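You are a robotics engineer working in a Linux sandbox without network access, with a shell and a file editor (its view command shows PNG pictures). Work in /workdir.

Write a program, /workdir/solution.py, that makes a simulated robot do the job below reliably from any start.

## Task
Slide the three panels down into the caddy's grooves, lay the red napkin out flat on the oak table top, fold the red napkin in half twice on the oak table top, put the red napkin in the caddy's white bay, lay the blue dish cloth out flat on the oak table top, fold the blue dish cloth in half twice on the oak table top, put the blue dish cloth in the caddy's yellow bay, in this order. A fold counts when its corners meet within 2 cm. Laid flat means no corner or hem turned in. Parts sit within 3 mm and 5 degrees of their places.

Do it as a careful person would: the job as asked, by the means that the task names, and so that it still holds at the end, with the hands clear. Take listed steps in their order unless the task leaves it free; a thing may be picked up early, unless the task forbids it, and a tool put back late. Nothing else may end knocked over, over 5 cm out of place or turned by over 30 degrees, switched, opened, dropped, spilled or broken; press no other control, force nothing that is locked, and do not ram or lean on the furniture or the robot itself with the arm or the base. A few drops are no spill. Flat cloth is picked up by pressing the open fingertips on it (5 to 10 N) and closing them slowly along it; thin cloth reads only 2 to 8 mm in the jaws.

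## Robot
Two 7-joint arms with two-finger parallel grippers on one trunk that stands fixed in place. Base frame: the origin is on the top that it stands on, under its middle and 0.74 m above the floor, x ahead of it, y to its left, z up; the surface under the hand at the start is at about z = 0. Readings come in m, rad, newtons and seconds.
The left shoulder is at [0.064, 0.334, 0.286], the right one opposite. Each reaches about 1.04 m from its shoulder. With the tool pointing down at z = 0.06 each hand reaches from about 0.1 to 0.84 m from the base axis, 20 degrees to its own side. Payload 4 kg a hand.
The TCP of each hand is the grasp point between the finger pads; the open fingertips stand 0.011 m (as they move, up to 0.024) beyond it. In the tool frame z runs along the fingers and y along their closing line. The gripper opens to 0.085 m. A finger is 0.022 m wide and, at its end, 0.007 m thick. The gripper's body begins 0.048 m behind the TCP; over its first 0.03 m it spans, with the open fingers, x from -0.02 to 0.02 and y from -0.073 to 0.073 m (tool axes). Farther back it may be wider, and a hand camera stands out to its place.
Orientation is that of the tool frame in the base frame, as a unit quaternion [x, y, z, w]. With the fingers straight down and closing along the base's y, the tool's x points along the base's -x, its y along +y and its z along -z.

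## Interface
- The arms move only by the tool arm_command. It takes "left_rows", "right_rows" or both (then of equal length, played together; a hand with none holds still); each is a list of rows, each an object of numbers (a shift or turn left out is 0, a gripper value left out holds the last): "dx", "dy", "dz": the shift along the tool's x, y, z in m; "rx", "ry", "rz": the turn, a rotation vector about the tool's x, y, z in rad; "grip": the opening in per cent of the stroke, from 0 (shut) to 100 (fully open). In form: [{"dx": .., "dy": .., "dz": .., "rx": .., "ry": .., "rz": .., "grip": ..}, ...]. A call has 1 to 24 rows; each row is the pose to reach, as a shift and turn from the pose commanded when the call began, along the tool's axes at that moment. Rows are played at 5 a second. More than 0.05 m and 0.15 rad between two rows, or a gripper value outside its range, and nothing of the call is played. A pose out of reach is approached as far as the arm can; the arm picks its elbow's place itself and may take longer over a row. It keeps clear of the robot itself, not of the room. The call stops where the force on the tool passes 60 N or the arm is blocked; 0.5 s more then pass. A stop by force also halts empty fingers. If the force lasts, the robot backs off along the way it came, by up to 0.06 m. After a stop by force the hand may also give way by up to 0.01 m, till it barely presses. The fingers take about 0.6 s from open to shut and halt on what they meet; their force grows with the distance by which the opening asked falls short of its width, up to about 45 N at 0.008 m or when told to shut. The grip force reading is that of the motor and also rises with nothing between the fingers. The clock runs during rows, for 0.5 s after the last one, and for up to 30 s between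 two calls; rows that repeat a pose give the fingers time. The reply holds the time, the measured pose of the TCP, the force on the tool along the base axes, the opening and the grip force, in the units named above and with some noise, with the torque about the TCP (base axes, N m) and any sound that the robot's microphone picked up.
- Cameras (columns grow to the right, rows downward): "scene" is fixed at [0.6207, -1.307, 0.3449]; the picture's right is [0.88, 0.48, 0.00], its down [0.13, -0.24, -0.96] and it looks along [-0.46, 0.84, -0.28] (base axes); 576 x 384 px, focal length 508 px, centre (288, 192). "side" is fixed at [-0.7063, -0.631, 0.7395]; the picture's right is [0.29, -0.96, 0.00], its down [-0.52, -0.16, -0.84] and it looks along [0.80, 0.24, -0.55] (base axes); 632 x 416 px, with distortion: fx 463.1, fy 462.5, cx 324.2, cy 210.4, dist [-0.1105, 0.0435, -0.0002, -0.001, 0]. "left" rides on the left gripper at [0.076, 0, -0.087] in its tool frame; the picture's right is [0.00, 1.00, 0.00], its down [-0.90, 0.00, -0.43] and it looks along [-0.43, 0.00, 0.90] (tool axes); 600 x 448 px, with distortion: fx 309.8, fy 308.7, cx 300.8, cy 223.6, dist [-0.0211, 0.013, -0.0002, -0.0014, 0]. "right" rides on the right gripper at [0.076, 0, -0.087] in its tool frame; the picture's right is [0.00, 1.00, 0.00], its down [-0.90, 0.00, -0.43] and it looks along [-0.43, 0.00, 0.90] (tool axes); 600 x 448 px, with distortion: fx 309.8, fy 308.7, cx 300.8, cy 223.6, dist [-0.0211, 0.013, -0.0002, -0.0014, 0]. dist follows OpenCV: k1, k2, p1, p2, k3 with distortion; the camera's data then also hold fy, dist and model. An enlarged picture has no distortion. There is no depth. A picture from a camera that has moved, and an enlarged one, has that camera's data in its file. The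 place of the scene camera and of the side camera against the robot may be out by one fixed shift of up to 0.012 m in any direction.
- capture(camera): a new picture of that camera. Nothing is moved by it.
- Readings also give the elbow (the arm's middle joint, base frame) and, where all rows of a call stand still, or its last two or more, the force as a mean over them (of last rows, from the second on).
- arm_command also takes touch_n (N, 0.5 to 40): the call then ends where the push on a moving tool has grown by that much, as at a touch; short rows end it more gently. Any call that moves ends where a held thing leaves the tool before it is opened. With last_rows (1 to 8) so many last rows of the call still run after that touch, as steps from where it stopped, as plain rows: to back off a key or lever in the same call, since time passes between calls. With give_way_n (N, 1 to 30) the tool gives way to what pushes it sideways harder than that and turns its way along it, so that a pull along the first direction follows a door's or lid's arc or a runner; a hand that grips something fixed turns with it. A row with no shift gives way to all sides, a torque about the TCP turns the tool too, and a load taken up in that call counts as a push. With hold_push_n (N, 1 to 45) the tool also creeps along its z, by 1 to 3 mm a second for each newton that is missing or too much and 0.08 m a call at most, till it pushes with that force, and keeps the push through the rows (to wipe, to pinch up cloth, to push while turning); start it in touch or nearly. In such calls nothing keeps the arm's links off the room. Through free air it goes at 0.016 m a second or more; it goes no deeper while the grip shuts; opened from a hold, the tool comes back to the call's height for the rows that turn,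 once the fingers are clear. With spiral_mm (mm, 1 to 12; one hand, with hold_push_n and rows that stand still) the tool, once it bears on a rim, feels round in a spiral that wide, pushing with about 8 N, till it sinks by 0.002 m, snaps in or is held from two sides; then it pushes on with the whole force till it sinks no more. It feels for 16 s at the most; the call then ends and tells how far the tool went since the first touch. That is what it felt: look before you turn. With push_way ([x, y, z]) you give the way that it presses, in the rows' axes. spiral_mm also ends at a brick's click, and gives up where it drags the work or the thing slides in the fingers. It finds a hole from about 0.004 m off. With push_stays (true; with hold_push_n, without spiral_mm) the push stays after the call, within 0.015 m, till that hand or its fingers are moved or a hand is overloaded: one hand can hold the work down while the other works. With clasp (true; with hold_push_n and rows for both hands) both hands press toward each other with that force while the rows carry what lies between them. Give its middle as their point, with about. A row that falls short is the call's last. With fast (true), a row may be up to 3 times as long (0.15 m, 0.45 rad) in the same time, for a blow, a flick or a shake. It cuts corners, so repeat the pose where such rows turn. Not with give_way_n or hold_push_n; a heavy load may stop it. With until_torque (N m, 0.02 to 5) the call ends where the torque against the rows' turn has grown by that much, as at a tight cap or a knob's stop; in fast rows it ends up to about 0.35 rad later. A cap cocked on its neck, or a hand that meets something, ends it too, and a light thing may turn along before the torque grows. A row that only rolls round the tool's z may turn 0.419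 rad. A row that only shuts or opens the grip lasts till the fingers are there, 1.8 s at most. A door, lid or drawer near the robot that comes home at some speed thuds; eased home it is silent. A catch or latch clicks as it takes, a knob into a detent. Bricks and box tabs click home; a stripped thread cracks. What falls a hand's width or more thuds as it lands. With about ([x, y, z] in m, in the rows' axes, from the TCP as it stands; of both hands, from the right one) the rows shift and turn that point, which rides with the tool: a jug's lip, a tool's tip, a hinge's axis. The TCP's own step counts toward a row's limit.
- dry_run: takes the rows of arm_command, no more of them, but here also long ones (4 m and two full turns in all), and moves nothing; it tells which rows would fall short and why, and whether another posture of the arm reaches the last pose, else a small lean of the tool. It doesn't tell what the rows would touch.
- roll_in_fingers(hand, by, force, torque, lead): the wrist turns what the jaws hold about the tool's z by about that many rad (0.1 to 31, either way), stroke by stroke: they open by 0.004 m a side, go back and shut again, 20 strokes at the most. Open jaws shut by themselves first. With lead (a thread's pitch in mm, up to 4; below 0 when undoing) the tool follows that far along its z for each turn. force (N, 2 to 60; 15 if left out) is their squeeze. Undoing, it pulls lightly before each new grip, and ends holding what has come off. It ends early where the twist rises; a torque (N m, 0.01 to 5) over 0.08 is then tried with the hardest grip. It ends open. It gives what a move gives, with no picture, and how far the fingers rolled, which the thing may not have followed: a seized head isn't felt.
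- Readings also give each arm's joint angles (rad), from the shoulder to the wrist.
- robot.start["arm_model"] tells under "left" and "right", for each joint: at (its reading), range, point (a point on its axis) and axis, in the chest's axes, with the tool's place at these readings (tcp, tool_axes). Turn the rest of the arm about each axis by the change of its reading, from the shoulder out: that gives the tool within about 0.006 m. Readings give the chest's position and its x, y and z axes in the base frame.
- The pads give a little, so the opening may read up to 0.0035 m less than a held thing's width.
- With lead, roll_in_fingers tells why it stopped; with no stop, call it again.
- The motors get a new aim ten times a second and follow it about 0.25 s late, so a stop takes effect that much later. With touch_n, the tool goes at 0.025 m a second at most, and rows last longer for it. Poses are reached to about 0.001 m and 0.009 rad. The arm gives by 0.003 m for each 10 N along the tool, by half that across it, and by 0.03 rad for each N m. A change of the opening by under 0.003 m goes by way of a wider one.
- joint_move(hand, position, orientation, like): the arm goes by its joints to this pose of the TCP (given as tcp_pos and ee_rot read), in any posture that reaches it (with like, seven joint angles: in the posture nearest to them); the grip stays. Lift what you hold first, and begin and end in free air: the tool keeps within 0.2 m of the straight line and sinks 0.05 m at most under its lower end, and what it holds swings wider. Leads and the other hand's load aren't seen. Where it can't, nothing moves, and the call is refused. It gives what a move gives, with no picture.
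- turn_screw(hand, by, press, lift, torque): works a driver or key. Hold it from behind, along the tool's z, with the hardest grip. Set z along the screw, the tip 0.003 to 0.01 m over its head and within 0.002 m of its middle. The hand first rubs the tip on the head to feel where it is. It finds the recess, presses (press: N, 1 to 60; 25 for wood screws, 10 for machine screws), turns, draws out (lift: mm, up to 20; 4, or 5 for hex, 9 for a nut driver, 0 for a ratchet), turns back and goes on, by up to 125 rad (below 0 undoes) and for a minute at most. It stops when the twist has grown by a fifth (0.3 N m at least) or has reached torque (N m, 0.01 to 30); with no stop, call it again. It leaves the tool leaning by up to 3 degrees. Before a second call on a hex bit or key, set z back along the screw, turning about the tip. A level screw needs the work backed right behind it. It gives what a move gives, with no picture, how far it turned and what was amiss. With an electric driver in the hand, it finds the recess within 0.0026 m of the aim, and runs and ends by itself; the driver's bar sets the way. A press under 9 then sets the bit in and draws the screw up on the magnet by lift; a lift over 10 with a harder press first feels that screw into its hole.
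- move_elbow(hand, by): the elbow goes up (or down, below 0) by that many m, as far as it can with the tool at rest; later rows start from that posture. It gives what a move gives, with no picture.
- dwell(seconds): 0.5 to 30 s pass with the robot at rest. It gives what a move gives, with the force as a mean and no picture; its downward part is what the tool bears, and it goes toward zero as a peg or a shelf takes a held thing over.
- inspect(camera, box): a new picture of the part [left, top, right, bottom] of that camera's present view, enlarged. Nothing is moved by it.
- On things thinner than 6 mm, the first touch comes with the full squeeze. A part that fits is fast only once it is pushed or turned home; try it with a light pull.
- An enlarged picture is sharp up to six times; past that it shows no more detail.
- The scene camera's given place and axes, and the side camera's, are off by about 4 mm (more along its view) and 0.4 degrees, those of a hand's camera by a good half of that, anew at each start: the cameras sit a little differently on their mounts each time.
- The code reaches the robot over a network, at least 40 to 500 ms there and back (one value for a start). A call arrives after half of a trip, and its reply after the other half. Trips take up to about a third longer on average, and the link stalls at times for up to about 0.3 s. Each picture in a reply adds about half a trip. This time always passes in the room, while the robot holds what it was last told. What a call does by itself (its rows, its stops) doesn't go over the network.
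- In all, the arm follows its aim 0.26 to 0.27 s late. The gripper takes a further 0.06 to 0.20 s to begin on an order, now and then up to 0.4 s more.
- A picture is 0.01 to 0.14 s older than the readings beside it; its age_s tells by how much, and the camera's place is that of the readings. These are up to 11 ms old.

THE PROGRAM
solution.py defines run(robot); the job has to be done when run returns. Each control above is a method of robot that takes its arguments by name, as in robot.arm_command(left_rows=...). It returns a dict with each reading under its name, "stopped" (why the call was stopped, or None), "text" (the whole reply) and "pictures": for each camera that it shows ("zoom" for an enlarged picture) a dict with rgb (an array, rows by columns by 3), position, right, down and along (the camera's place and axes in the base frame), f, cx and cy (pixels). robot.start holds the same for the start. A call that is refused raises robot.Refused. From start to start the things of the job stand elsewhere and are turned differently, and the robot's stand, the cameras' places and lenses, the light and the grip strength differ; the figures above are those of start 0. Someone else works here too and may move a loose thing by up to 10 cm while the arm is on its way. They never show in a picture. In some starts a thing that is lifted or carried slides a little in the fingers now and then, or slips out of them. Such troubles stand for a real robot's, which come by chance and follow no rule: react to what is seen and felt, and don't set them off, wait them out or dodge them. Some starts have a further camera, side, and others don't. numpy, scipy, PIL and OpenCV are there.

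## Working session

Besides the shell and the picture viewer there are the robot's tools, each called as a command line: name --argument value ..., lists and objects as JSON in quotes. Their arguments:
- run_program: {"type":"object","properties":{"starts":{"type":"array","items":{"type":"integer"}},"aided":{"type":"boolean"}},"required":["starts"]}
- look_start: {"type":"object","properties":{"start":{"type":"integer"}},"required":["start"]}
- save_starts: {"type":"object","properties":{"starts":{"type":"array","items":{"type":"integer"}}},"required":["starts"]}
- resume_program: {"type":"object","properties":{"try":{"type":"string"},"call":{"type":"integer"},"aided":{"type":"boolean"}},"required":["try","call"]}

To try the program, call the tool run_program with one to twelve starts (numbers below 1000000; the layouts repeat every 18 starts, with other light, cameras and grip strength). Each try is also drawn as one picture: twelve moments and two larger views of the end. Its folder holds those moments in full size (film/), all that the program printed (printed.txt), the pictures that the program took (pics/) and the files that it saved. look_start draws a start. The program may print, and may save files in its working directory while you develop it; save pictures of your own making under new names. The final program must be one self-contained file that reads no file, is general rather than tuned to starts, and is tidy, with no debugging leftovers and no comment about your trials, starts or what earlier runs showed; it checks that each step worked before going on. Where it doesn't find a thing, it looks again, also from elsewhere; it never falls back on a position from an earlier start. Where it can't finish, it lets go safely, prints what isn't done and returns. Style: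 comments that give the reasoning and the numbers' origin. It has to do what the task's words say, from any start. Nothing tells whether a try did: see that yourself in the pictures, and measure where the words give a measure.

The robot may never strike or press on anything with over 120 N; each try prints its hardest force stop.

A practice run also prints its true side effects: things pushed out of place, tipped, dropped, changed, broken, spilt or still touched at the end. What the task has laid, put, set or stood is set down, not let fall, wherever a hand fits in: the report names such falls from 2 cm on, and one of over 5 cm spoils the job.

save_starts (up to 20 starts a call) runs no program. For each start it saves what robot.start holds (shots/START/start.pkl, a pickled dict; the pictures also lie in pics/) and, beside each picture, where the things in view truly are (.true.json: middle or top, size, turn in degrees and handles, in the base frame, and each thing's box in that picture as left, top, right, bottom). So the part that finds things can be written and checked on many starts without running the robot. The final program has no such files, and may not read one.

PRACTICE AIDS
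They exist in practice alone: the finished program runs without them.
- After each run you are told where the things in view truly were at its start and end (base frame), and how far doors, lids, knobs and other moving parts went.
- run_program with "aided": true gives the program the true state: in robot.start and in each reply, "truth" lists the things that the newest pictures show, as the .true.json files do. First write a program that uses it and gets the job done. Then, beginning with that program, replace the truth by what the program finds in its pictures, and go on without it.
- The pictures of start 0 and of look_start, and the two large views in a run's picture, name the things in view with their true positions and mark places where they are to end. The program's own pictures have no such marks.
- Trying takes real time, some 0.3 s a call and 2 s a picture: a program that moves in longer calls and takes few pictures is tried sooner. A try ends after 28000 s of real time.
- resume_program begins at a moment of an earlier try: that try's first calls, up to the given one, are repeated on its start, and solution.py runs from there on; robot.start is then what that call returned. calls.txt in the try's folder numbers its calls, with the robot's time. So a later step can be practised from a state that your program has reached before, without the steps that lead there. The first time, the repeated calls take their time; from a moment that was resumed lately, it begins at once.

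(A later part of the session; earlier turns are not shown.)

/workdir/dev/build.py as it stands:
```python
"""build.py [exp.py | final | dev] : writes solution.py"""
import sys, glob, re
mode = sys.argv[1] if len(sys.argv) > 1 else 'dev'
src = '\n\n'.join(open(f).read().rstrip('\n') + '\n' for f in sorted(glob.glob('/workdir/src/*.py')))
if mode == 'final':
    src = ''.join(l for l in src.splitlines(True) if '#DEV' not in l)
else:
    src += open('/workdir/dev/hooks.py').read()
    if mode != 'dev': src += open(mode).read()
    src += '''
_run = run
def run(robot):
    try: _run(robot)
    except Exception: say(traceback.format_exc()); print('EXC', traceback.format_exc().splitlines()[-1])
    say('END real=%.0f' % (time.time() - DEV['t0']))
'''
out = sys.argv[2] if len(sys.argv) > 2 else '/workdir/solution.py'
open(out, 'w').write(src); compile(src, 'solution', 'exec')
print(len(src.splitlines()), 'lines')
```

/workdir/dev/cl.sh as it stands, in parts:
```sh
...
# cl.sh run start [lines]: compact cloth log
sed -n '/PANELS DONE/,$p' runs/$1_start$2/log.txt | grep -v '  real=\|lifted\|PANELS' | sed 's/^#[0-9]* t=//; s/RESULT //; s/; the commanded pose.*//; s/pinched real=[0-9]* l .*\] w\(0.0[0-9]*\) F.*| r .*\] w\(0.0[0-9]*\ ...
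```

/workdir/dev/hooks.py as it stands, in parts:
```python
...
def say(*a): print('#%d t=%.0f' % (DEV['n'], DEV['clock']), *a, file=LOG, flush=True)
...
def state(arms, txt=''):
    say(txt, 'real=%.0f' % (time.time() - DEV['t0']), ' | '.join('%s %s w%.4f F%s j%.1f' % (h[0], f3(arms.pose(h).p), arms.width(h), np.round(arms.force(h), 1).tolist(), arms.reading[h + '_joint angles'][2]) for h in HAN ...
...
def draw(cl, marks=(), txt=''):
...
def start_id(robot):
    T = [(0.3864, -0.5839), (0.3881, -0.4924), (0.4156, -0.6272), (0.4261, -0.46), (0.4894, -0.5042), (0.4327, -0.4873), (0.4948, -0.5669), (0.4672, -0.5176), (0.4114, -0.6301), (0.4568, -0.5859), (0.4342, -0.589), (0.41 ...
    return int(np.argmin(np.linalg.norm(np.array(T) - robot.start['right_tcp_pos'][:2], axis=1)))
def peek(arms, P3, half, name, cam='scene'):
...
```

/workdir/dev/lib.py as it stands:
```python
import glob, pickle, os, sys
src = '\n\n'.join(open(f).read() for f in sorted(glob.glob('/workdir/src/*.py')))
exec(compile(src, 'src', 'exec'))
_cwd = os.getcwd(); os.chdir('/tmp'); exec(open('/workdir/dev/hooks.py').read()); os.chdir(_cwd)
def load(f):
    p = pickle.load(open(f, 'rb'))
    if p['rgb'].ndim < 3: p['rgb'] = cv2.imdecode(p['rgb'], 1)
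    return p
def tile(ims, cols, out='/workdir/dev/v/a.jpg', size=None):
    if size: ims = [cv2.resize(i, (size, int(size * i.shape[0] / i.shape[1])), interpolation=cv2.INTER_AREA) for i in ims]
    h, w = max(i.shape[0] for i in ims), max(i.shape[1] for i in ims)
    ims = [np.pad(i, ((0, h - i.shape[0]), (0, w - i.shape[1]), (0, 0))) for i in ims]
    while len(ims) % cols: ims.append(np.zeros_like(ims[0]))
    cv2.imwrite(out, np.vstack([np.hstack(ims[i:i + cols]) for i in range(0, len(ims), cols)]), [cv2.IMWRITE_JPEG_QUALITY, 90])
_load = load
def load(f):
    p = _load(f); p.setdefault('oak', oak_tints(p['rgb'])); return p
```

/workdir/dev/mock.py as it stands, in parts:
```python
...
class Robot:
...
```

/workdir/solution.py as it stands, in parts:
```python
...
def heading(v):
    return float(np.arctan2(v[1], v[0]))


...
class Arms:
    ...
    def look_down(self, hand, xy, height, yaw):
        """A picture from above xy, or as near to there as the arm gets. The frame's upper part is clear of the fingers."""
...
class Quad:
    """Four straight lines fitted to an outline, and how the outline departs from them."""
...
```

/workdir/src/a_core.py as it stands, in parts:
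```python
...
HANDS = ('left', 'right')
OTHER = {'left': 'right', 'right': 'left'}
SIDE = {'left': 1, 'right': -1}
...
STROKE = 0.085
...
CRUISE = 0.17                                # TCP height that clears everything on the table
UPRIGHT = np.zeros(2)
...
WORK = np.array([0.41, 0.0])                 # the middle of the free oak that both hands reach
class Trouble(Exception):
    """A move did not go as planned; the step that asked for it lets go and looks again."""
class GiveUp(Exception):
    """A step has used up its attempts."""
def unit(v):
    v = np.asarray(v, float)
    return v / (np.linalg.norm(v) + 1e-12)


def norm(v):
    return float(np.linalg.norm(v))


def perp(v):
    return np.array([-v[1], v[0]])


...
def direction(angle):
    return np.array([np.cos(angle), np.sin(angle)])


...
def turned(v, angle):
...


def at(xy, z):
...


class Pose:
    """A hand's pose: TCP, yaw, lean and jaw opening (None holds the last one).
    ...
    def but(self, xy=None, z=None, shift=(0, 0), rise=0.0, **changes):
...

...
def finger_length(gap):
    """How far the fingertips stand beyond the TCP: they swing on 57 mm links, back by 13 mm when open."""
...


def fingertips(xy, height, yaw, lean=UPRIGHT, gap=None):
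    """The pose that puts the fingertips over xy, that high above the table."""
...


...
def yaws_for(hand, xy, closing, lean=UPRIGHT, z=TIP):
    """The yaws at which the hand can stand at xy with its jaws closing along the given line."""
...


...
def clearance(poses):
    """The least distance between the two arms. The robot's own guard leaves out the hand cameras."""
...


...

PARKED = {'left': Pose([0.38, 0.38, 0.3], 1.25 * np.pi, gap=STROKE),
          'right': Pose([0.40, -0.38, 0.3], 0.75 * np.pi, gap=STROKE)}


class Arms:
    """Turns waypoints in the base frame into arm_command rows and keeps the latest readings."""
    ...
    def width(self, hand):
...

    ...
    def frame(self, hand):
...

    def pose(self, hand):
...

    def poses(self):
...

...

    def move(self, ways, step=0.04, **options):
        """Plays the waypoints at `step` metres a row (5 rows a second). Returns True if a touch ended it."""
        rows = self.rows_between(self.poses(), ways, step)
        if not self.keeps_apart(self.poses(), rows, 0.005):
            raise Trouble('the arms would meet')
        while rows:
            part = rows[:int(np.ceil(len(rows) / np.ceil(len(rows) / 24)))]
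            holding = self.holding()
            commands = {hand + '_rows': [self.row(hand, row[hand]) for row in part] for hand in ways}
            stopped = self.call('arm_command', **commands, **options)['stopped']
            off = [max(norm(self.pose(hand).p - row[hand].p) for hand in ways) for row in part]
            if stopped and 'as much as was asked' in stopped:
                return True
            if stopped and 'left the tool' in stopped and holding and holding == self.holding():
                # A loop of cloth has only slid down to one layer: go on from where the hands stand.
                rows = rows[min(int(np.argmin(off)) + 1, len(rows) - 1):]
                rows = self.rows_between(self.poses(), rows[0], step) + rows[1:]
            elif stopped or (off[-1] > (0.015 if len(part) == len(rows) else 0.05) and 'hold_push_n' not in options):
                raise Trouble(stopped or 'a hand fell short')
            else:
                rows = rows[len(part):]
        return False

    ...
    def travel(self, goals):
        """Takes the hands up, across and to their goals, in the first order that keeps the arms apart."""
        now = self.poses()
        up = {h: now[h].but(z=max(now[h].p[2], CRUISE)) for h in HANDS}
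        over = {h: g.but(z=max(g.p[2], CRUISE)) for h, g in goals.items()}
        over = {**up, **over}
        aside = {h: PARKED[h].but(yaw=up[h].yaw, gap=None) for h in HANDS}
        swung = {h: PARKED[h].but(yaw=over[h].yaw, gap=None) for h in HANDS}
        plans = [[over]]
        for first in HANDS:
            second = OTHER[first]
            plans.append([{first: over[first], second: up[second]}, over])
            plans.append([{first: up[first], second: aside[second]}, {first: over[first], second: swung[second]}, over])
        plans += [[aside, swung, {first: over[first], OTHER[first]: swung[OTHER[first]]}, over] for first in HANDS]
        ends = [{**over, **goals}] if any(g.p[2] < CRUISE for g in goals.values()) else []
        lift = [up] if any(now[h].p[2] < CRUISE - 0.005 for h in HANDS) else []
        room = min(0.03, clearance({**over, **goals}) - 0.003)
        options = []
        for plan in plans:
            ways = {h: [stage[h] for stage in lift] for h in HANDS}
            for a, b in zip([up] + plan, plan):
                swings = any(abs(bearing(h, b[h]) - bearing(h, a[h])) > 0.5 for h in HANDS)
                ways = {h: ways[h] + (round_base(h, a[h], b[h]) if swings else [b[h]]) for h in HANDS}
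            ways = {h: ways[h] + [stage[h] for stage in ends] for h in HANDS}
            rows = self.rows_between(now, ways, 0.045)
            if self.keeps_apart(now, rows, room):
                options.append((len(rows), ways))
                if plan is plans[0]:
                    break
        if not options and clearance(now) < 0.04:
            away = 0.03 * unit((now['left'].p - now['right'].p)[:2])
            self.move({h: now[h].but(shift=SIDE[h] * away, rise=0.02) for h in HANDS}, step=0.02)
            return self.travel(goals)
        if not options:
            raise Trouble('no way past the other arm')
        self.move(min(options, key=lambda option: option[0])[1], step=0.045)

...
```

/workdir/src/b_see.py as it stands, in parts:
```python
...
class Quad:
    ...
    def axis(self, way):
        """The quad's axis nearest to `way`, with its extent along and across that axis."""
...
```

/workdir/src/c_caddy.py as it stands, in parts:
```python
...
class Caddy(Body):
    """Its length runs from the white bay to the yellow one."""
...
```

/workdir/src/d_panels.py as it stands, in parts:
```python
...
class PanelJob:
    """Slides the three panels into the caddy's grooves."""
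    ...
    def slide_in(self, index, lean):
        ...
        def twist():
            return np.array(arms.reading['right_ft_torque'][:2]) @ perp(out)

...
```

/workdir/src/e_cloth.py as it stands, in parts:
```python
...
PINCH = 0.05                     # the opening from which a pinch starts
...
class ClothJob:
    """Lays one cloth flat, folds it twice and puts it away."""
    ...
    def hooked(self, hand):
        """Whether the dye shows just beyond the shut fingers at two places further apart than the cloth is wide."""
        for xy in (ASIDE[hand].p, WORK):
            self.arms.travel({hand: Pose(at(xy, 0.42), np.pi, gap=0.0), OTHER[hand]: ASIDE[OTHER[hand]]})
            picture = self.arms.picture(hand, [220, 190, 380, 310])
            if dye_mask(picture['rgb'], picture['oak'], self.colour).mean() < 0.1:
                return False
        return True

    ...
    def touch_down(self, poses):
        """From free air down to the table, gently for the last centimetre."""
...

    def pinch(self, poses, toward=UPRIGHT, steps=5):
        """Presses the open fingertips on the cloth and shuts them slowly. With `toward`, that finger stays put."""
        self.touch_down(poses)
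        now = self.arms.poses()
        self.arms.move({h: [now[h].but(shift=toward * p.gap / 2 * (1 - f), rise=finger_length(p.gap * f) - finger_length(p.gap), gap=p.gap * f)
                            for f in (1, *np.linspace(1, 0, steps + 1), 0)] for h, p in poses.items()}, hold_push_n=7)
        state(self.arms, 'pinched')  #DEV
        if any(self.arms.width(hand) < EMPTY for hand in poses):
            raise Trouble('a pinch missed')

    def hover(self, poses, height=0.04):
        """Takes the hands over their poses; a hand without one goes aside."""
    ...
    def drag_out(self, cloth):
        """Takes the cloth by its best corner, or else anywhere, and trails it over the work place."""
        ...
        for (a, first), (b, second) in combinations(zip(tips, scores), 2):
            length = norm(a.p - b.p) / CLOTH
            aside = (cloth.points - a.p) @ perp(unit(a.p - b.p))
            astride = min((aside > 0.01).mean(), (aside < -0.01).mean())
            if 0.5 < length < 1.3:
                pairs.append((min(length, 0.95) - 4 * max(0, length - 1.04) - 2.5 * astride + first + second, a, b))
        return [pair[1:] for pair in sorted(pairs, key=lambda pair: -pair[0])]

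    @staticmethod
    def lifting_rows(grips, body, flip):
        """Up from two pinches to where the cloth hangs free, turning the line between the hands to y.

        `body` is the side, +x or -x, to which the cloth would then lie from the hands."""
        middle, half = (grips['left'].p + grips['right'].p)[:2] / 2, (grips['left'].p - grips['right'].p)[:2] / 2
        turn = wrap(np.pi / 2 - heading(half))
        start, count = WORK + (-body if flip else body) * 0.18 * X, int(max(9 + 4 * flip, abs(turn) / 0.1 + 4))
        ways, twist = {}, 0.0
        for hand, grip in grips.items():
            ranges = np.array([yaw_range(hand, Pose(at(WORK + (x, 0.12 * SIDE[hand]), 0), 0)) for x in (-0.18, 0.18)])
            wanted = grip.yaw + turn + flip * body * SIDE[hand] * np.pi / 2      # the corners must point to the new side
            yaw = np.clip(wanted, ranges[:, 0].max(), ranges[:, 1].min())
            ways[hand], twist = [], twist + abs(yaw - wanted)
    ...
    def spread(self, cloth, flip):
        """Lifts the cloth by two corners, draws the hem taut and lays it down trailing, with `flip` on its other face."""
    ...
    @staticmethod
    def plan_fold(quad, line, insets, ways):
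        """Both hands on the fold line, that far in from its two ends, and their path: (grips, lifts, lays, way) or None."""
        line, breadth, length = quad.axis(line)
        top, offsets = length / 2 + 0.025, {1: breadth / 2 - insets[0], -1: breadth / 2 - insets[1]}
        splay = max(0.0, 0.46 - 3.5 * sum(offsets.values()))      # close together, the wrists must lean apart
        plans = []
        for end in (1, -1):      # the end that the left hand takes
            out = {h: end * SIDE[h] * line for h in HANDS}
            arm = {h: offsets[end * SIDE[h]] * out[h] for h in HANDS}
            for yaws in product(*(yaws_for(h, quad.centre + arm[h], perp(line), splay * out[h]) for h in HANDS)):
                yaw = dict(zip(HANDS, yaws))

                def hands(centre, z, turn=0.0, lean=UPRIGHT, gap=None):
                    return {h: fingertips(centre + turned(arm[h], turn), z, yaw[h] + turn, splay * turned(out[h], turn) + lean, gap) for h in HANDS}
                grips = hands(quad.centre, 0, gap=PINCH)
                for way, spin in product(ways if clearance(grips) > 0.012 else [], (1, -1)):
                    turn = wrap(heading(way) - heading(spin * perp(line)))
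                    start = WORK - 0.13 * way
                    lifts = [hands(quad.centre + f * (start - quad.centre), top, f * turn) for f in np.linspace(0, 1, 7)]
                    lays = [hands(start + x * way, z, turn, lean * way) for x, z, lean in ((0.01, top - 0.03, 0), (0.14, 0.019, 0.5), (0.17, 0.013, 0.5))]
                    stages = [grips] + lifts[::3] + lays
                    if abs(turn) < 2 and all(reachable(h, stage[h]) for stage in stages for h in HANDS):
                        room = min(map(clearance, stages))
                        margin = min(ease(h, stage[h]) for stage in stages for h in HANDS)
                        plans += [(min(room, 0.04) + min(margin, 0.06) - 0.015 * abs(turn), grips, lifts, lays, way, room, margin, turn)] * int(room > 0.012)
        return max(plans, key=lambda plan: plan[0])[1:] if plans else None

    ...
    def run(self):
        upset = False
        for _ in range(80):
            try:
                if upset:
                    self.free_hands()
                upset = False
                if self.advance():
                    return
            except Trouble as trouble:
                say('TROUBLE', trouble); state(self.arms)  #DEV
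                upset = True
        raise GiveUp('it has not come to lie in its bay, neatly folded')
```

View /workdir/dev/v/a.jpg

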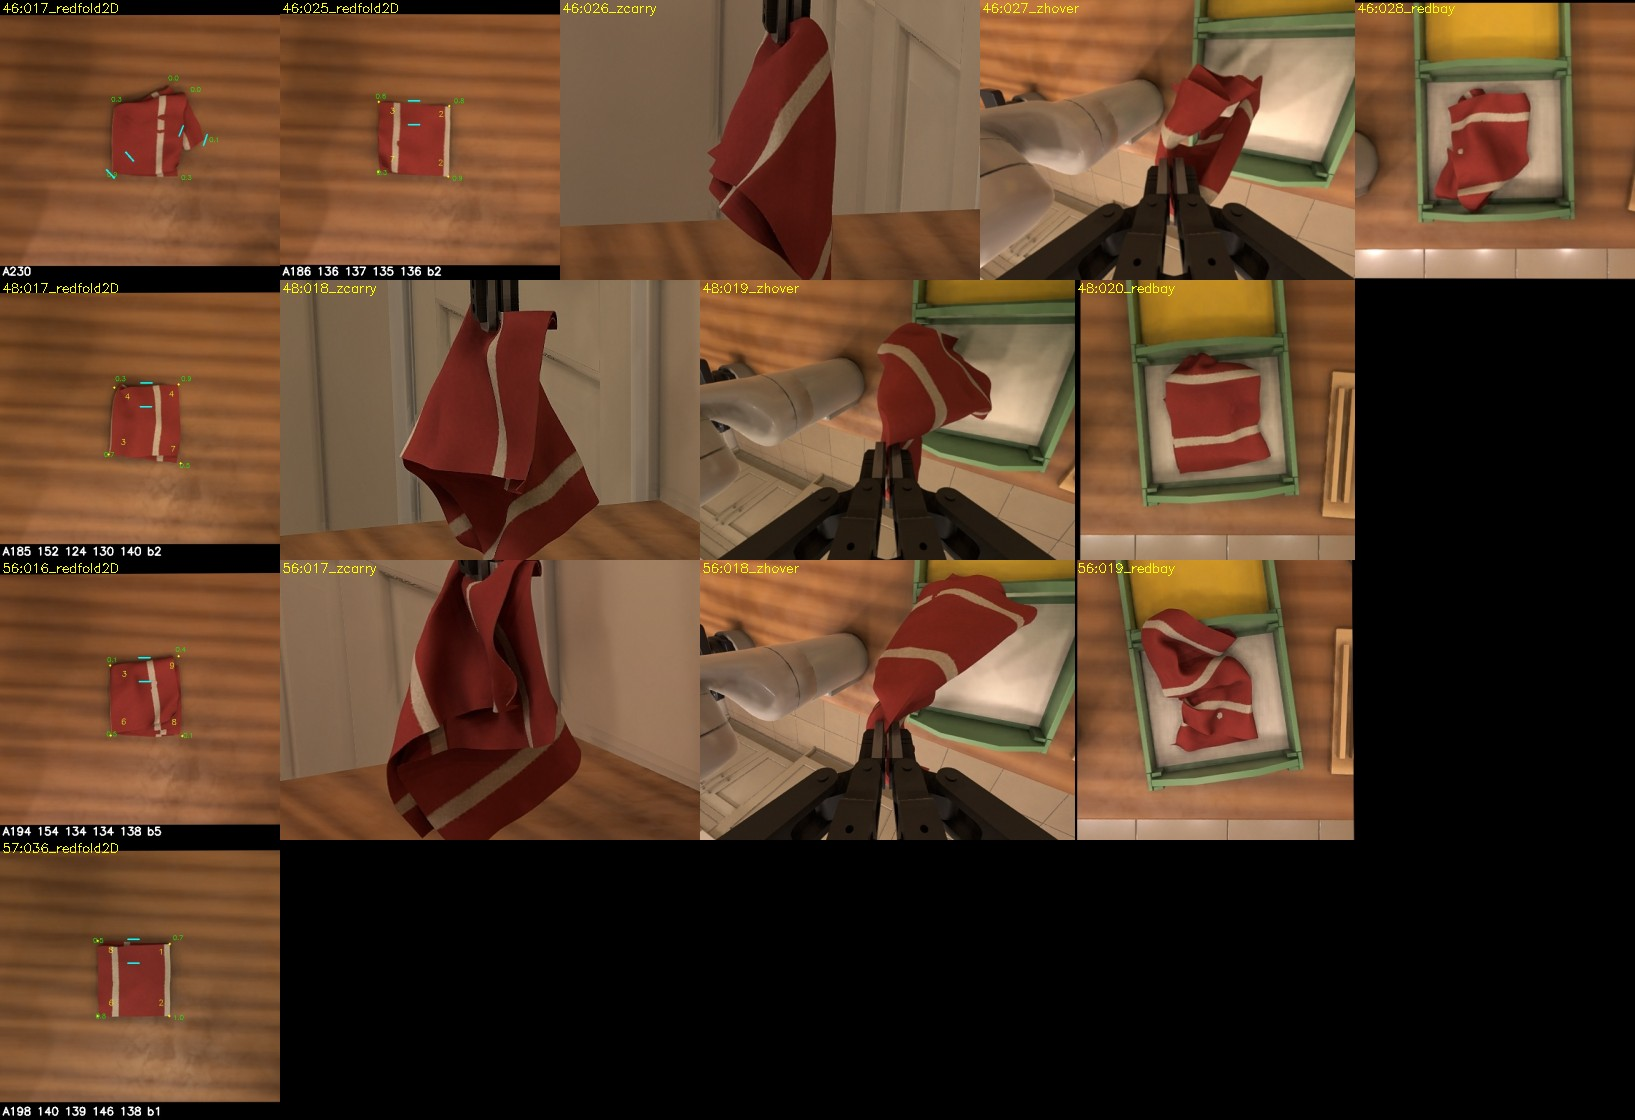

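```bash
cd /workdir && python3 - <<'E'
import re
s=open('src/a_core.py').read()
s=s.replace("""PARKED = {'left': Pose([0.38, 0.38, 0.3], 1.25 * np.pi, gap=STROKE),""","""# Well inside the table's edges, so that whatever still hangs from a finger would land on the table.
PARKED = {'left': Pose([0.40, 0.24, 0.3], 1.25 * np.pi, gap=STROKE),""")
s=s.replace("""          'right': Pose([0.40, -0.38, 0.3], 0.75 * np.pi, gap=STROKE)}
""","""          'right': Pose([0.42, -0.3, 0.3], 0.75 * np.pi, gap=STROKE)}
ASIDE = {'left': PARKED['left'].but(xy=(0.38, 0.46)), 'right': PARKED['right'].but(xy=(0.42, -0.46))}      # out of the other arm's way
""")
s=s.replace("""        aside = {h: PARKED[h].but(yaw=up[h].yaw, gap=None) for h in HANDS}
        swung = {h: PARKED[h].but(yaw=over[h].yaw, gap=None) for h in HANDS}
        plans = [[over]]
        for first in HANDS:
            second = OTHER[first]
            plans.append([{first: over[first], second: up[second]}, over])
            plans.append([{first: up[first], second: aside[second]}, {first: over[first], second: swung[second]}, over])
        plans += [[aside, swung, {first: over[first], OTHER[first]: swung[OTHER[first]]}, over] for first in HANDS]
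        ends = [{**over, **goals}] if any(g.p[2] < CRUISE for g in goals.values()) else []
""","""        ends = [{**over, **goals}] if any(g.p[2] < CRUISE for g in goals.values()) else []
        if clearance(over) < 0.04:      # hands that end side by side come together last
            ends, over = [over] + ends, self.apart(over, 0.04)
        aside = {h: ASIDE[h].but(yaw=up[h].yaw, gap=None) for h in HANDS}
        swung = {h: ASIDE[h].but(yaw=over[h].yaw, gap=None) for h in HANDS}
        plans = [[over]]
        for first in HANDS:
            second = OTHER[first]
            plans.append([{first: over[first], second: up[second]}, over])
            plans.append([{first: up[first], second: aside[second]}, {first: over[first], second: swung[second]}, over])
        plans += [[aside, swung, {first: over[first], OTHER[first]: swung[OTHER[first]]}, over] for first in HANDS]
""")
s=s.replace("""        room = min(0.03, clearance({**over, **goals}) - 0.003)
""","""        room = min(0.03, min(map(clearance, [over] + ends)) - 0.003)
""")
s=s.replace("""            away = 0.03 * unit((now['left'].p - now['right'].p)[:2])
            self.move({h: now[h].but(shift=SIDE[h] * away, rise=0.02) for h in HANDS}, step=0.02)
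""","""            self.move({h: pose.but(rise=0.02) for h, pose in self.apart(now, 0.03).items()}, step=0.02)
""")
s=s.replace("""    def move(self, ways, step=0.04, **options):""","""    @staticmethod
    def apart(poses, each):
        away = each * unit((poses['left'].p - poses['right'].p)[:2])
        return {hand: poses[hand].but(shift=SIDE[hand] * away) for hand in HANDS}

    def move(self, ways, step=0.04, **options):""")
open('src/a_core.py','w').write(s)
s=open('src/e_cloth.py').read()
s=re.sub(r"ASIDE = .*\n","",s,1)
s=s.replace("for xy in (ASIDE[hand].p, WORK):","for xy in (WORK + 0.2 * Y, WORK - 0.2 * Y):")
open('src/e_cloth.py','w').write(s)
E
grep -n "PARKED\|ASIDE" src/c_caddy.py src/d_panels.py; cat dev/t22.py
```

```text
src/d_panels.py:204:        self.arms.travel({hand: pose.but(z=0.13), OTHER[hand]: PARKED[OTHER[hand]]})
src/d_panels.py:297:        self.arms.travel({'right': upright.but(z=CRUISE, lean=UPRIGHT), 'left': PARKED['left']})
src/d_panels.py:309:        self.arms.move({'right': [upright.but(shift=-0.12 * Y), PARKED['right'].but(z=0.2, yaw=np.pi)]})
exec(open('/workdir/dev/lib.py').read())
import time
class Q:
    def __init__(s, ang, a, b, c=WORK):
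        u = direction(ang); s.centre = c; s.edges = np.array([u * a, perp(u) * b, -u * a, -perp(u) * b])
    axis = Quad.axis
for name, a, b, ins in (('fold1', 0.275, 0.275, (0.022, 0.022)), ('fold2', 0.137, 0.275, (0.022, 0.022)), ('fold2 44', 0.137, 0.275, (0.044, 0.022))):
    for deg in (range(0, 180, 10) if a > 0.2 else range(-40, 41, 10)):
        t = time.time(); p = ClothJob.plan_fold(Q(np.radians(deg), a, b), direction(np.radians(deg)), ins, [direction(k * np.pi / 8) for k in range(16 if a < 0.2 else 1)])
        print(name, deg, p and 'way %.0f room %.0f ease %.0f turn %.0f yaws %s' % (np.degrees(heading(p[3])), 1e3 * p[4], 1e3 * p[5], np.degrees(p[6]), [round(np.degrees(g.yaw)) for g in p[0].values()]), '%.1fs' % (time.time() - t))<stdin>:45: DeprecationWarning: 'count' is passed as positional argument
```

```bash
cd /workdir && sed -n 195,312p src/d_panels.py
```

```text
        start = self.arms.pose(hand)
        if self.arms.move({hand: start.but(rise=0.05)}, step=0.005, touch_n=4):
            state(self.arms, 'lift')  #DEV
            self.arms.move({hand: start}, step=0.005)
            self.release(hand, min(self.arms.width(hand) + 0.02, STROKE))
            raise Trouble('the panel is stuck')

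    def set_down(self, hand, pose, gap):
        """Takes what the hand holds to that pose, lowers it till it bears and lets go."""
        self.arms.travel({hand: pose.but(z=0.13), OTHER[hand]: PARKED[OTHER[hand]]})
        self.arms.move({hand: pose.but(z=0.022)}, step=0.005, touch_n=8)
        self.release(hand, gap)

    def grips_on_fallen(self, middle, axes):
        """Grips on a panel that lies anyhow: over its foot and top edge, or on its faces.

        Each is (cost, how far the hand would run into things, pose, width, whether ready to hand over)."""
        along, normal, up = axes.T
        around = [self.caddy] + self.known() + [self.stand] * (self.stand is not None)
        grips = []
        for closing, width, down, reach, depths in ((up, TALL, normal, THICK / 2, (0.024, 0.016, 0.011, 0.0075)),
                                                    (normal, THICK, up, TALL / 2, (0.035, 0.027, 0.02))):
            down, gap = -down * np.sign(down[2]), min(width + 0.018, STROKE)
            points = gripper_points(gap)
            roll = np.clip(np.arctan2(closing[2], -down[2]), -0.5, 0.5)      # what would set the fingers upright
            for x, pitch, turn, depth, side in product((0, 0.02, -0.02, 0.034, -0.034, 0.045, -0.045), (0, 0.3, -0.3),
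                                                       (0, roll / 2, roll), depths, (1, -1)):
                y = side * (np.cos(turn) * closing + np.sin(turn) * down)
                z = np.cos(pitch) * (np.cos(turn) * down - np.sin(turn) * closing) + np.sin(pitch) * along
                tips = middle + x * along + (depth - reach + abs(np.sin(turn)) * width / 2) * z
                pose = Pose.from_axes(tips - finger_length(gap) * z, np.stack([np.cross(y, z), y, z], 1), gap)
                low = yaw_range('right', pose)[0]
                pose = pose.but(yaw=low + (pose.yaw - low) % (2 * np.pi))
                if z[2] < -0.6 and all(reachable('right', p) for p in (pose, pose.but(z=CRUISE))):
                    body = pose.p + points @ pose.R.T
                    sunk = max(0.0, (np.max([thing.height(body[:, :2]) for thing in around], 0) - body[:, 2]).max())
                    # Flat, with its top edge at the tool's -y and gripped off its middle, it leaves room for the left hand.
                    ready = width == TALL and side < 0 and pitch == turn == 0 and abs(x) == 0.034 and abs(normal[2]) > 0.99
                    grips.append((300 * sunk + 10 * abs(x) + abs(pitch) + abs(turn) + z[2] - 10 * depth - ready, sunk, pose, width, ready))
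        return grips

    def drag_free(self, middle, axes):
        """Presses shut fingertips on a panel that leaves the jaws no room, and draws it toward more room."""
        offset = middle[:2] - self.caddy.xy
        aside, along = offset @ perp(self.caddy.along), unit(axes[:2, 0]) * np.sign(axes[0, 0])
        if abs(aside) < BEAM:
            way = [0.03 * unit(self.caddy.groove(0.5 * np.sign(offset @ self.caddy.along)) - middle[:2])]
        else:       # out of the lane between caddy and stand, then away from the caddy
            out = max(0.04, 0.27 - middle[0]) * along
            way = [out, out + 0.03 * np.sign(aside) * perp(self.caddy.along)]
        pose = fingertips(middle, middle[2], np.pi + wrap(heading(along), np.pi), gap=0.0)
        self.arms.travel({'right': pose.but(rise=0.04)})
        self.arms.move({'right': pose.but(rise=-0.005)}, step=0.005, touch_n=3)
        self.arms.bear('right', [self.arms.pose('right').but(shift=shift) for shift in [0 * X] + way], 5, step=0.008)

    def rescue(self, patch):
        """Gets a panel that has fallen or jammed a step nearer to standing on clear oak. Returns where to look next."""
        xy, length = patch[:2]
        pictures = [self.look(xy + shift, 0.45) for shift in (-0.11 * X - 0.03 * Y, 0.11 * X - 0.03 * Y, 0.1 * Y)]
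        middle, axes, share = fit_fallen(pictures, self.known_green(), xy, heading(length))
        for index in {-1, 0, 1} - self.filled:      # it may have dropped right into a groove
            if norm(middle - at(self.caddy.groove(index), FLOOR + TALL / 2)) < 0.02 and self.is_seated(index):
                self.filled.add(index)
                return []
        if share < 0.6:
            raise Trouble('something green is there, but no panel')
        grips, self.nudged = self.grips_on_fallen(middle, axes), True      # the caddy is loose, and may shift in the rescue
        dev_fallen(self, pictures, middle, axes, share, grips)  #DEV
        _, sunk, pose, width, ready = min(grips, key=lambda grip: grip[0] + 0.05 * self.dice.random(), default=(0, 1, 0, 0, 0))
        if sunk > 0.003 + 0.004 * self.drags or self.missed:
            self.drags, self.missed = self.drags + 1, False
            self.drag_free(middle, axes)
            return [self.arms.pose('right').p[:2]]
        back, self.missed = -pose.R[:, 2], True
        self.arms.travel({'right': pose.but(p=pose.p + 0.06 * back)})
        beyond = np.clip((pose.p - middle) @ back + 0.001 + (TALL - width) / 2, 0.002, 0.01)      # deeper, if there is room after all
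        self.arms.move({'right': [pose.but(p=pose.p + 0.02 * back), pose.but(p=pose.p - beyond * back)]}, step=0.006, touch_n=5)
        now = self.arms.pose('right')
        self.arms.move({'right': [now.but(p=now.p + (0.001 + finger_length(max(gap, width)) - finger_length(pose.gap)) * back, gap=gap)
                                  for gap in (pose.gap - 0.006, pose.gap - 0.012, width, width - 0.015, width - 0.015)]})
        state(self.arms, 'rescue grip')  #DEV
        if self.arms.width('right') < max(width - 0.01, 0.004) or self.arms.width('right') > width + 0.006:
            self.release('right', pose.gap)
            raise Trouble('the grip missed the panel')
        self.drags, self.missed = 0, False
        self.lift('right')
        if ready:
            self.hand_over(pose.R.T @ (middle - now.p))
        elif width == TALL:      # laid flat on clear oak, it is ready for that grip
            self.set_down('right', Pose(at(CLEAR_SPOT, 0), np.pi, gap=None).but(lean=self.level_lean(pose.R.T @ axes[:, 1])), STROKE)
        else:                    # held upright it just stands; held upside down it is tipped over
            self.set_down('right', Pose(at(CLEAR_SPOT, 0), np.pi, UPRIGHT if axes[2, 2] > 0 else 0.5 * Y), 0.06)
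        return [CLEAR_SPOT]

    @staticmethod
    def level_lean(normal):
        """The lean at which a hand at yaw pi holds a panel level, given the panel's normal in the tool frame."""
        return np.array([normal[0], -normal[1]]) * np.sign(normal[2])

    def hand_over(self, middle):
        """The right hand turns a panel that it holds by its edges upright; the left takes it and stands it up."""
        upright = Pose(at(CLEAR_SPOT + 0.09 * Y, 0.15), np.pi, -np.pi / 2 * Y)
        self.arms.travel({'right': upright.but(z=CRUISE, lean=UPRIGHT), 'left': PARKED['left']})
        self.arms.move({'right': upright})
        p, R = self.arms.frame('right')
        spot = p + R @ (middle + [0.021 * np.sign(middle[0]), 0, 0])      # 55 mm from the right hand's finger
        grip = Pose(at(spot, spot[2] - TALL / 2 + GRIP_HEIGHT), np.pi, gap=0.035)
        self.arms.move({'left': [grip.but(shift=0.12 * Y, rise=0.08), grip.but(rise=0.06)]})
        self.arms.move({'left': grip}, step=0.01, touch_n=5)
        self.arms.move({'left': [self.arms.pose('left').but(gap=gap) for gap in (0.025, 0.015, 0, 0)]})
        state(self.arms, 'handed')  #DEV
        if not self.holds('left', THICK):
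            raise Trouble('the left hand missed the panel')
        self.release('right', STROKE)
        self.arms.move({'right': [upright.but(shift=-0.12 * Y), PARKED['right'].but(z=0.2, yaw=np.pi)]})
        self.set_down('left', Pose(at(CLEAR_SPOT + 0.06 * Y, 0), np.pi), 0.05)

    def free_hands(self):
```

```bash
cd /workdir && sed -i '204s/PARKED/ASIDE/;297s/PARKED/ASIDE/;309s/PARKED/ASIDE/' src/d_panels.py && grep -n "CLEAR_SPOT =" src/*.py && python3 - <<'E'
s=open('/workdir/src/e_cloth.py').read()
s=s.replace("""    def plan_fold(quad, line, insets, ways):""","""    def plan_fold(quad, line, insets, ways, gaps=(PINCH, PINCH), splay=None):""")
s=s.replace("""        splay = max(0.0, 0.46 - 3.5 * sum(offsets.values()))      # close together""","""        splay = splay or max(0.0, 0.46 - 3.5 * sum(offsets.values()))      # close together""")
s=s.replace("""                grips = hands(quad.centre, 0, gap=PINCH)
""","""                grips = {h: hands(quad.centre, 0, gap=gaps[end * SIDE[h] < 0])[h] for h in HANDS}
""")
s=s.replace("""    def pinch(self, poses, toward=UPRIGHT, steps=5):""","""    def pinch(self, poses, toward=UPRIGHT, steps=5, push=7):""").replace("for h, p in poses.items()}, hold_push_n=7)","for h, p in poses.items()}, hold_push_n=push)")
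s=s.replace("""                say('TROUBLE', trouble); state(self.arms)  #DEV
                upset = True
        raise GiveUp('it has not""","""                say('TROUBLE', trouble); state(self.arms); dev_guard(trouble)  #DEV
                upset = True
        raise GiveUp('it has not""")
open('/workdir/src/e_cloth.py','w').write(s)
open('/workdir/dev/hooks.py','a').write('''
def dev_guard(trouble=None):
    if trouble is not None:
        DEV.setdefault('troubles', []).append(str(trouble)[:25]); T = DEV['troubles']
        if len(T) >= 4 and len(set(T[-4:])) == 1 and 'missed' not in T[-1] and 'slipped' not in T[-1]: raise GiveUp('same trouble')
    if time.time() - DEV['t0'] > DEV.get('limit', 1e9): raise GiveUp('time')
''')
E
cat > dev/exp15.py <<'E'

F2 = {'S3': dict(push=3), 'S12': dict(push=12), 'T1': dict(lift=0.03, inset=0.032, press=True), 'T2': dict(lift=0.05, inset=0.04, press=True),
      'T3': dict(lift=0.05, inset=0.042, press=False), 'T4': dict(lift=0.035, inset=0.042, press=False, tilt=0.3)}
class Job(ClothJob):
    def neat_folds(self, cloth):
        q = cloth.quad()
        if q is None: return None
        if self.folds >= 1 and cloth.area < 0.0225 and q.sides.max() < 0.16 and q.sides.min() > 0.12: return 2
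        if cloth.area > 0.068 and q.missing.max() < 0.04 and q.sides.min() > 0.255 and q.bulge < 0.008: return 0
        if self.folds >= 0 and 0.034 < cloth.area < 0.043 and q.sides.max() > 0.26 and np.sort(q.sides)[1] < 0.155: return 1
    def flatten(self, cloth):
        dev_guard()
        wide = cloth.area > 0.064
        self.stalls = 0 if wide or cloth.area > self.widest + 0.004 else self.stalls + 1
        self.widest = max(self.widest, cloth.area) if not wide else 0
        if norm(cloth.centre - WORK) > 0.2 or self.stalls % 3 == 2 or cloth.area < 0.026: DEV['tag'] = 'drag'; self.drag_out(cloth)
        else: DEV['tag'] = 'spread'; self.spread(cloth, False)
    def tipsof(self, hand):
        p, R = self.arms.frame(hand); return p + finger_length(self.arms.width(hand)) * R[:, 2]
    def shut(self, hand, pose):
        self.arms.move({hand: [pose.but(rise=finger_length(pose.gap * f) - finger_length(pose.gap), gap=pose.gap * f) for f in (*np.linspace(1, 0, 8), 0, 0)]})
        state(self.arms, 'pinched')
    def fold(self, cloth, line):
        arms = self.arms
        if self.folds == 0:
            self.along = (self.k + self.cycle // 2) % 2
            return ClothJob.fold(self, cloth, line if self.along else perp(line))
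        name = list(F2)[(self.k // 2 + self.cycle) % 6]; v = F2[name]; self.cycle += 1; self.moves = 0
        DEV['tag'] = 'fold2' + name + 'xl'[self.along]
        tent = 'lift' in v
        plan = self.plan_fold(cloth.quad(), line, (0.018, v['inset']) if tent else (0.022, 0.022), [direction(k * np.pi / 8) for k in range(16)],
                              (PINCH, 0.06) if tent else (PINCH, PINCH), 0.26 if tent else None)
        if plan is None: raise Trouble('no fold plan')
        grips, lifts, lays, way, room, margin, turn = plan
        draw(cloth, [(g.p[:2], perp(direction(g.yaw)), g.gap) for g in grips.values()], name)
        first = max(HANDS, key=lambda hand: grips[hand].p[:2] @ line); second = OTHER[first]
        self.hover(grips)
        if tent:
            arms.move({h: grips[h].but(rise=0.011 if h == first else 0.012) for h in HANDS}, step=0.02)
            self.pinch({first: grips[first]}, steps=8)
            a, b = self.tipsof(first), self.tipsof(second); d = norm((a - b)[:2]); out = unit((a - b)[:2]); now = arms.pose(first)
            arms.move({first: [fingertips(b[:2] + np.sqrt(d * d - z * z) * out, z, now.yaw, now.lean + v.get('tilt', 0) * z / v['lift'] * out) for z in v['lift'] * np.array([0.33, 0.67, 1])]}, step=0.01)
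            peek(arms, b - [0, 0, 0.01], 0.07, 'ztent', second)
            if v['press']: self.pinch({second: grips[second]}, steps=8)
            else: self.shut(second, grips[second].but(rise=0.005))
        else:
            self.pinch(grips, steps=8, push=v['push'])
        arms.move({h: [stage[h] for stage in lifts] for h in HANDS}, step=0.03)
        peek(arms, self.tipsof(second) - [0, 0, 0.03], 0.09, 'zhang', second)
        arms.move({h: [stage[h] for stage in lays] for h in HANDS}, step=0.02)
        arms.move({h: [pose.but(gap=0.013), pose.but(gap=0.021), pose.but(shift=0.035 * way, rise=0.03),
                       pose.but(shift=0.035 * way, z=CRUISE, lean=lifts[-1][h].lean)] for h, pose in lays[-1].items()}, step=0.02)
        self.spines = [turned(spine, turn) for spine in self.spines[:1]] + [way]
    def put_away(self, cloth):
        arms, quad = self.arms, cloth.quad()
        dev_guard()
        if self.moves >= 3:
            self.folds = -1; return self.drag_out(cloth)
        name = ('V2', 'V3', 'V1')[(self.k + self.moves + self.cycle) % 3]; self.moves += 1; DEV['tag'] = 'moved' + name
        side, length, breadth = quad.axis(self.spines[1]); along = quad.axis(self.spines[0])[0]
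        edge = quad.centre + length / 2 * side; way = side
        def yaw_at(xy, closing): return min(yaws_for('right', xy, closing), key=lambda y: abs(y - 4.0))
        if name == 'V3':
            corner = max(quad.corners, key=lambda c: c @ (side + along)); way = unit(corner - quad.centre); spot = corner - 0.021 * way
            grip = fingertips(spot, 0, yaw_at(spot, way), gap=PINCH); hang = 0.165
            draw(cloth, [(spot, way, PINCH)], name)
            self.hover({'right': grip}); self.pinch({'right': grip}, steps=8)
        elif name == 'V1':
            gap, high = 0.04, 0.003; pin = edge + (0.006 - gap - 0.0035) * side; yaw = yaw_at(pin, side); hang = length - 0.035
            rows = [fingertips(pin + (g / 2 + 0.0035) * side, high / 2 * (g + 0.007) / (g + 0.014), yaw, high / (g + 0.014) * side, g) for g in np.linspace(gap, 0, 9)]
            draw(cloth, [(pin + (gap / 2 + 0.0035) * side, side, gap)], name)
            self.hover({'right': rows[0]}); self.touch_down({'right': rows[0]})
            rise = arms.pose('right').p[2] - rows[0].p[2]; say('rise %.4f' % rise, arms.reading['right_ft_torque'])
            arms.move({'right': [p.but(rise=rise) for p in rows[:1] + rows + rows[-1:]]}, hold_push_n=7); state(arms, 'pinched')
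        else:
            offsets = {'left': breadth / 2 - 0.016, 'right': -0.004}; out = {'left': along, 'right': -along}
            spots = {'left': edge + offsets['left'] * along - 0.019 * side, 'right': edge + offsets['right'] * along - 0.002 * side}
            gaps = {'left': PINCH, 'right': 0.06}; options = []
            for yaws in product(*(yaws_for(h, spots[h], side, 0.33 * out[h]) for h in HANDS)):
                g = {h: fingertips(spots[h], 0, y, 0.33 * out[h], gaps[h]) for h, y in zip(HANDS, yaws)}
                options.append((clearance(g), g))
            room, grips = max(options, key=lambda o: o[0], default=(0, None))
            if room < 0.008: raise Trouble('no two-hand grip %.3f' % room)
            draw(cloth, [(spots[h], side, gaps[h]) for h in HANDS], name)
            self.hover(grips, 0.05)
            self.pinch({'left': grips['left']}, steps=8)
            arms.move({'left': arms.pose('left').but(rise=0.04, shift=0.006 * side)}, step=0.01)
            peek(arms, at(edge, 0.02), 0.08, 'zraised', 'right')
            arms.move({'right': grips['right'].but(rise=0.009)}, step=0.01)
            self.shut('right', grips['right'].but(rise=0.009))
            now = arms.poses()
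            arms.move({'right': now['right'].but(rise=0.025)}, step=0.01)
            arms.move({'left': [now['left'].but(gap=0.015), now['left'].but(gap=0.025), now['left'].but(gap=0.025, shift=0.05 * along, rise=0.03), now['left'].but(shift=0.09 * along + 0.1 * Y, z=0.17)]}, step=0.02)
            arms.travel({'left': ASIDE['left'].but(yaw=np.clip(now['left'].yaw, 1, 5)), 'right': arms.pose('right').but(z=CRUISE)})
            hang = length - 0.02
        yaw = arms.pose('right').yaw
        lay = lambda x, z, gap=None: fingertips(WORK + x * way, z, yaw, 0.42 * way, gap)
        arms.move({'right': [fingertips(self.tipsof('right'), 0.22, yaw), fingertips(WORK - 0.068 * way, 0.22, yaw)]}, step=0.025)
        state(arms, 'lifted')
        peek(arms, arms.pose('right').p - [0, 0, 0.1], 0.14, 'zcarry'); peek(arms, self.tipsof('right') - [0, 0, 0.04], 0.11, 'zown', 'right')
        end = hang - (length if name != 'V3' else 0.19) / 2 + 0.005
        arms.move({'right': [lay(-0.068, hang + 0.025), lay(-0.068, hang + 0.003), lay(end - 0.015, 0.02), lay(end, 0.014)]}, step=0.015)
        arms.move({'right': [lay(end, 0.014).but(gap=gap) for gap in (0.015, 0.028, 0.028)] + [lay(end + 0.022, 0.04), lay(end + 0.022, 0.15)]}, step=0.02)
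def run(robot):
    DEV['limit'] = 1500
    a = Arms(robot); panels = PanelJob(a); panels.caddy = Caddy([0.19, -0.545], 0.1); say('PANELS DONE')
    panels.known = lambda: []
    job = Job(a, panels, 'red'); job.k = start_id(robot) % 12; job.cycle = 0; job.place = np.array([0.37, 0.25]); job.is_put_away = lambda: False
    try: job.run()
    except GiveUp as g: print(g)
E
sed -n 1,30p src/d_panels.py | grep -n "def __init__" -A8; grep -n "class PanelJob" -A14 src/d_panels.py | cut -c1-160
```

```text
src/d_panels.py:8:CLEAR_SPOT = np.array([0.42, -0.12])      # free oak, where a panel is set down to be taken anew
24:    def __init__(self, arms):
25-        self.arms, self.caddy, self.stand = arms, None, None
26-        self.filled, self.standing = set(), []
27-        self.drags, self.missed, self.nudged = 0, False, False
28-        self.dice = np.random.default_rng(0)      # so that a second attempt is not the first one over again
29-
30-    def look(self, xy, height=0.5, yaw=np.pi / 2):
21:class PanelJob:
22-    """Slides the three panels into the caddy's grooves."""
23-
24-    def __init__(self, arms):
25-        self.arms, self.caddy, self.stand = arms, None, None
26-        self.filled, self.standing = set(), []
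27-        self.drags, self.missed, self.nudged = 0, False, False
28-        self.dice = np.random.default_rng(0)      # so that a second attempt is not the first one over again
29-
30-    def look(self, xy, height=0.5, yaw=np.pi / 2):
31-        picture = self.arms.look_down('right', xy, height, yaw if xy[1] < -0.3 else np.pi)
32-        show(picture, 'look', True)  #DEV
33-        return picture
34-
35-    def find_caddy(self):
```

```bash
cd /workdir && python3 dev/build.py dev/exp15.py && cat > dev/mock2.py <<'E'
"""exec this: gives m (solution module), new() -> (arms, job), Fake(angle, a, b, centre)"""
import sys, os, pickle, numpy as np, cv2, importlib.util, time
src = open('/workdir/dev/mock.py').read().split("os.makedirs('/tmp/mock'")[0]; exec(src)
os.makedirs('/tmp/mock', exist_ok=True); os.chdir('/tmp/mock')
spec = importlib.util.spec_from_file_location('sol', '/workdir/solution.py'); m = importlib.util.module_from_spec(spec); spec.loader.exec_module(m)
for name in ('peek', 'draw', 'show'): setattr(m, name, lambda *a, **k: None)
class Fake:
    def __init__(s, ang, a, b, c=None):
        c = m.WORK if c is None else np.array(c); u = m.direction(ang); v = m.perp(u); s.centre = c; s.area = a * b
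        s.corners = np.array([c - u * a / 2 - v * b / 2, c + u * a / 2 - v * b / 2, c + u * a / 2 + v * b / 2, c - u * a / 2 + v * b / 2])
        s.edges = np.roll(s.corners, -1, 0) - s.corners; s.sides = np.linalg.norm(s.edges, axis=1); s.u = u
    axis = m.Quad.axis
    def quad(s): return s
    def stripes(s): return s.u
def new(cls=None, colour='red'):
    r = Robot(1, []); a = m.Arms(r); a.picture = lambda *x, **k: None
    p = m.PanelJob(a); p.caddy = m.Caddy([0.19, -0.545], 0.1); p.known = lambda: []
    a.look_down('right', m.WORK, 0.6, np.pi)
    return a, (cls or m.ClothJob)(a, p, colour)
E
cat > dev/t23.py <<'E'
exec(open('/workdir/dev/mock2.py').read())
for k in range(0, 12, 2):
    for deg in (-8, 0, 8):
        a, job = new(m.Job); job.k, job.cycle, job.folds, job.along = k, 0, 1, 0; job.spines = [m.direction(np.radians(deg))]
        t = a.reading['clock']
        try:
            job.fold(Fake(np.radians(deg), 0.137, 0.275), job.spines[0]); a.look_down('right', m.WORK, 0.6, np.pi)
            print(k, deg, 'ok', np.round(job.spines, 2).tolist(), '%.0f' % (a.reading['clock'] - t), end=' ')
            for i in range(3):
                job.put_away(Fake(m.heading(job.spines[0]), 0.137, 0.137)); print(m.DEV['tag'], end=' '); a.look_down('right', m.WORK, 0.6, np.pi)
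            print()
        except m.Trouble as e: print(k, deg, m.DEV.get('tag'), 'TROUBLE', e)
E
python3 dev/t23.py 2>&1 | uniq | head -60
```

```text
1791 lines
0 -8 ok [[1.0, -0.0], [-0.0, -1.0]] 40 movedV3 movedV1 movedV2 
0 0 ok [[1.0, 0.0], [0.0, 1.0]] 32 REACH right [0.486 0.076 0.135] 0.726
REACH right [0.486 0.076 0.154] 0.73
REACH right [0.486 0.076 0.172] 0.734
movedV3 movedV1 movedV2 
0 8 ok [[1.0, 0.0], [0.0, 1.0]] 33 REACH right [0.486 0.076 0.135] 0.726
REACH right [0.486 0.076 0.154] 0.73
REACH right [0.486 0.076 0.172] 0.734
movedV3 movedV1 movedV2 
2 -8 ok [[1.0, -0.0], [-0.0, -1.0]] 40 movedV2 movedV3 movedV1 
2 0 ok [[1.0, 0.0], [0.0, 1.0]] 32 movedV2 REACH right [0.486 0.076 0.135] 0.726
REACH right [0.486 0.076 0.154] 0.73
REACH right [0.486 0.076 0.172] 0.734
movedV3 movedV1 
2 8 ok [[1.0, 0.0], [0.0, 1.0]] 33 movedV2 REACH right [0.486 0.076 0.135] 0.726
REACH right [0.486 0.076 0.154] 0.73
REACH right [0.486 0.076 0.172] 0.734
movedV3 movedV1 
4 -8 ok [[1.0, -0.0], [-0.0, -1.0]] 53 movedV1 movedV2 movedV3 
4 0 ok [[1.0, 0.0], [0.0, 1.0]] 42 movedV1 movedV2 REACH right [0.486 0.076 0.135] 0.726
REACH right [0.486 0.076 0.154] 0.73
REACH right [0.486 0.076 0.172] 0.734
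movedV3 
4 8 ok [[1.0, 0.0], [0.0, 1.0]] 43 movedV1 movedV2 REACH right [0.486 0.076 0.135] 0.726
REACH right [0.486 0.076 0.154] 0.73
REACH right [0.486 0.076 0.172] 0.734
movedV3 
J7 left [0.455 0.345 0.27 ] 3.13
J7 left [0.427 0.378 0.278] 3.22
J7 left [0.398 0.411 0.287] 3.33
J7 left [0.389 0.436 0.294] 3.4
J7 left [0.38 0.46 0.3 ] 3.47
J7 left [0.38 0.46 0.3 ] 3.35
J7 left [0.38 0.46 0.3 ] 3.22
6 -8 ok [[1.0, -0.0], [-0.0, -1.0]] 56 movedV3 movedV1 movedV2 
6 0 ok [[1.0, 0.0], [0.0, 1.0]] 43 REACH right [0.486 0.076 0.135] 0.726
REACH right [0.486 0.076 0.154] 0.73
REACH right [0.486 0.076 0.172] 0.734
movedV3 movedV1 movedV2 
6 8 ok [[1.0, 0.0], [0.0, 1.0]] 43 REACH right [0.486 0.076 0.135] 0.726
REACH right [0.486 0.076 0.154] 0.73
REACH right [0.486 0.076 0.172] 0.734
movedV3 movedV1 movedV2 
J7 left [0.455 0.345 0.27 ] 3.13
J7 left [0.427 0.378 0.278] 3.22
J7 left [0.398 0.412 0.287] 3.33
J7 left [0.389 0.436 0.294] 3.4
J7 left [0.38 0.46 0.3 ] 3.47
J7 left [0.38 0.46 0.3 ] 3.35
J7 left [0.38 0.46 0.3 ] 3.22
8 -8 ok [[1.0, -0.0], [-0.0, -1.0]] 52 movedV2 movedV3 movedV1 
8 0 ok [[1.0, 0.0], [0.0, 1.0]] 39 movedV2 REACH right [0.486 0.076 0.135] 0.726
REACH right [0.486 0.076 0.154] 0.73
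REACH right [0.486 0.076 0.172] 0.734
movedV3 movedV1 
8 8 ok [[1.0, 0.0], [0.0, 1.0]] 40 movedV2 REACH right [0.486 0.076 0.135] 0.726
REACH right [0.486 0.076 0.154] 0.73
REACH right [0.486 0.076 0.172] 0.734
movedV3 movedV1 
J7 left [0.455 0.345 0.27 ] 3.13
```

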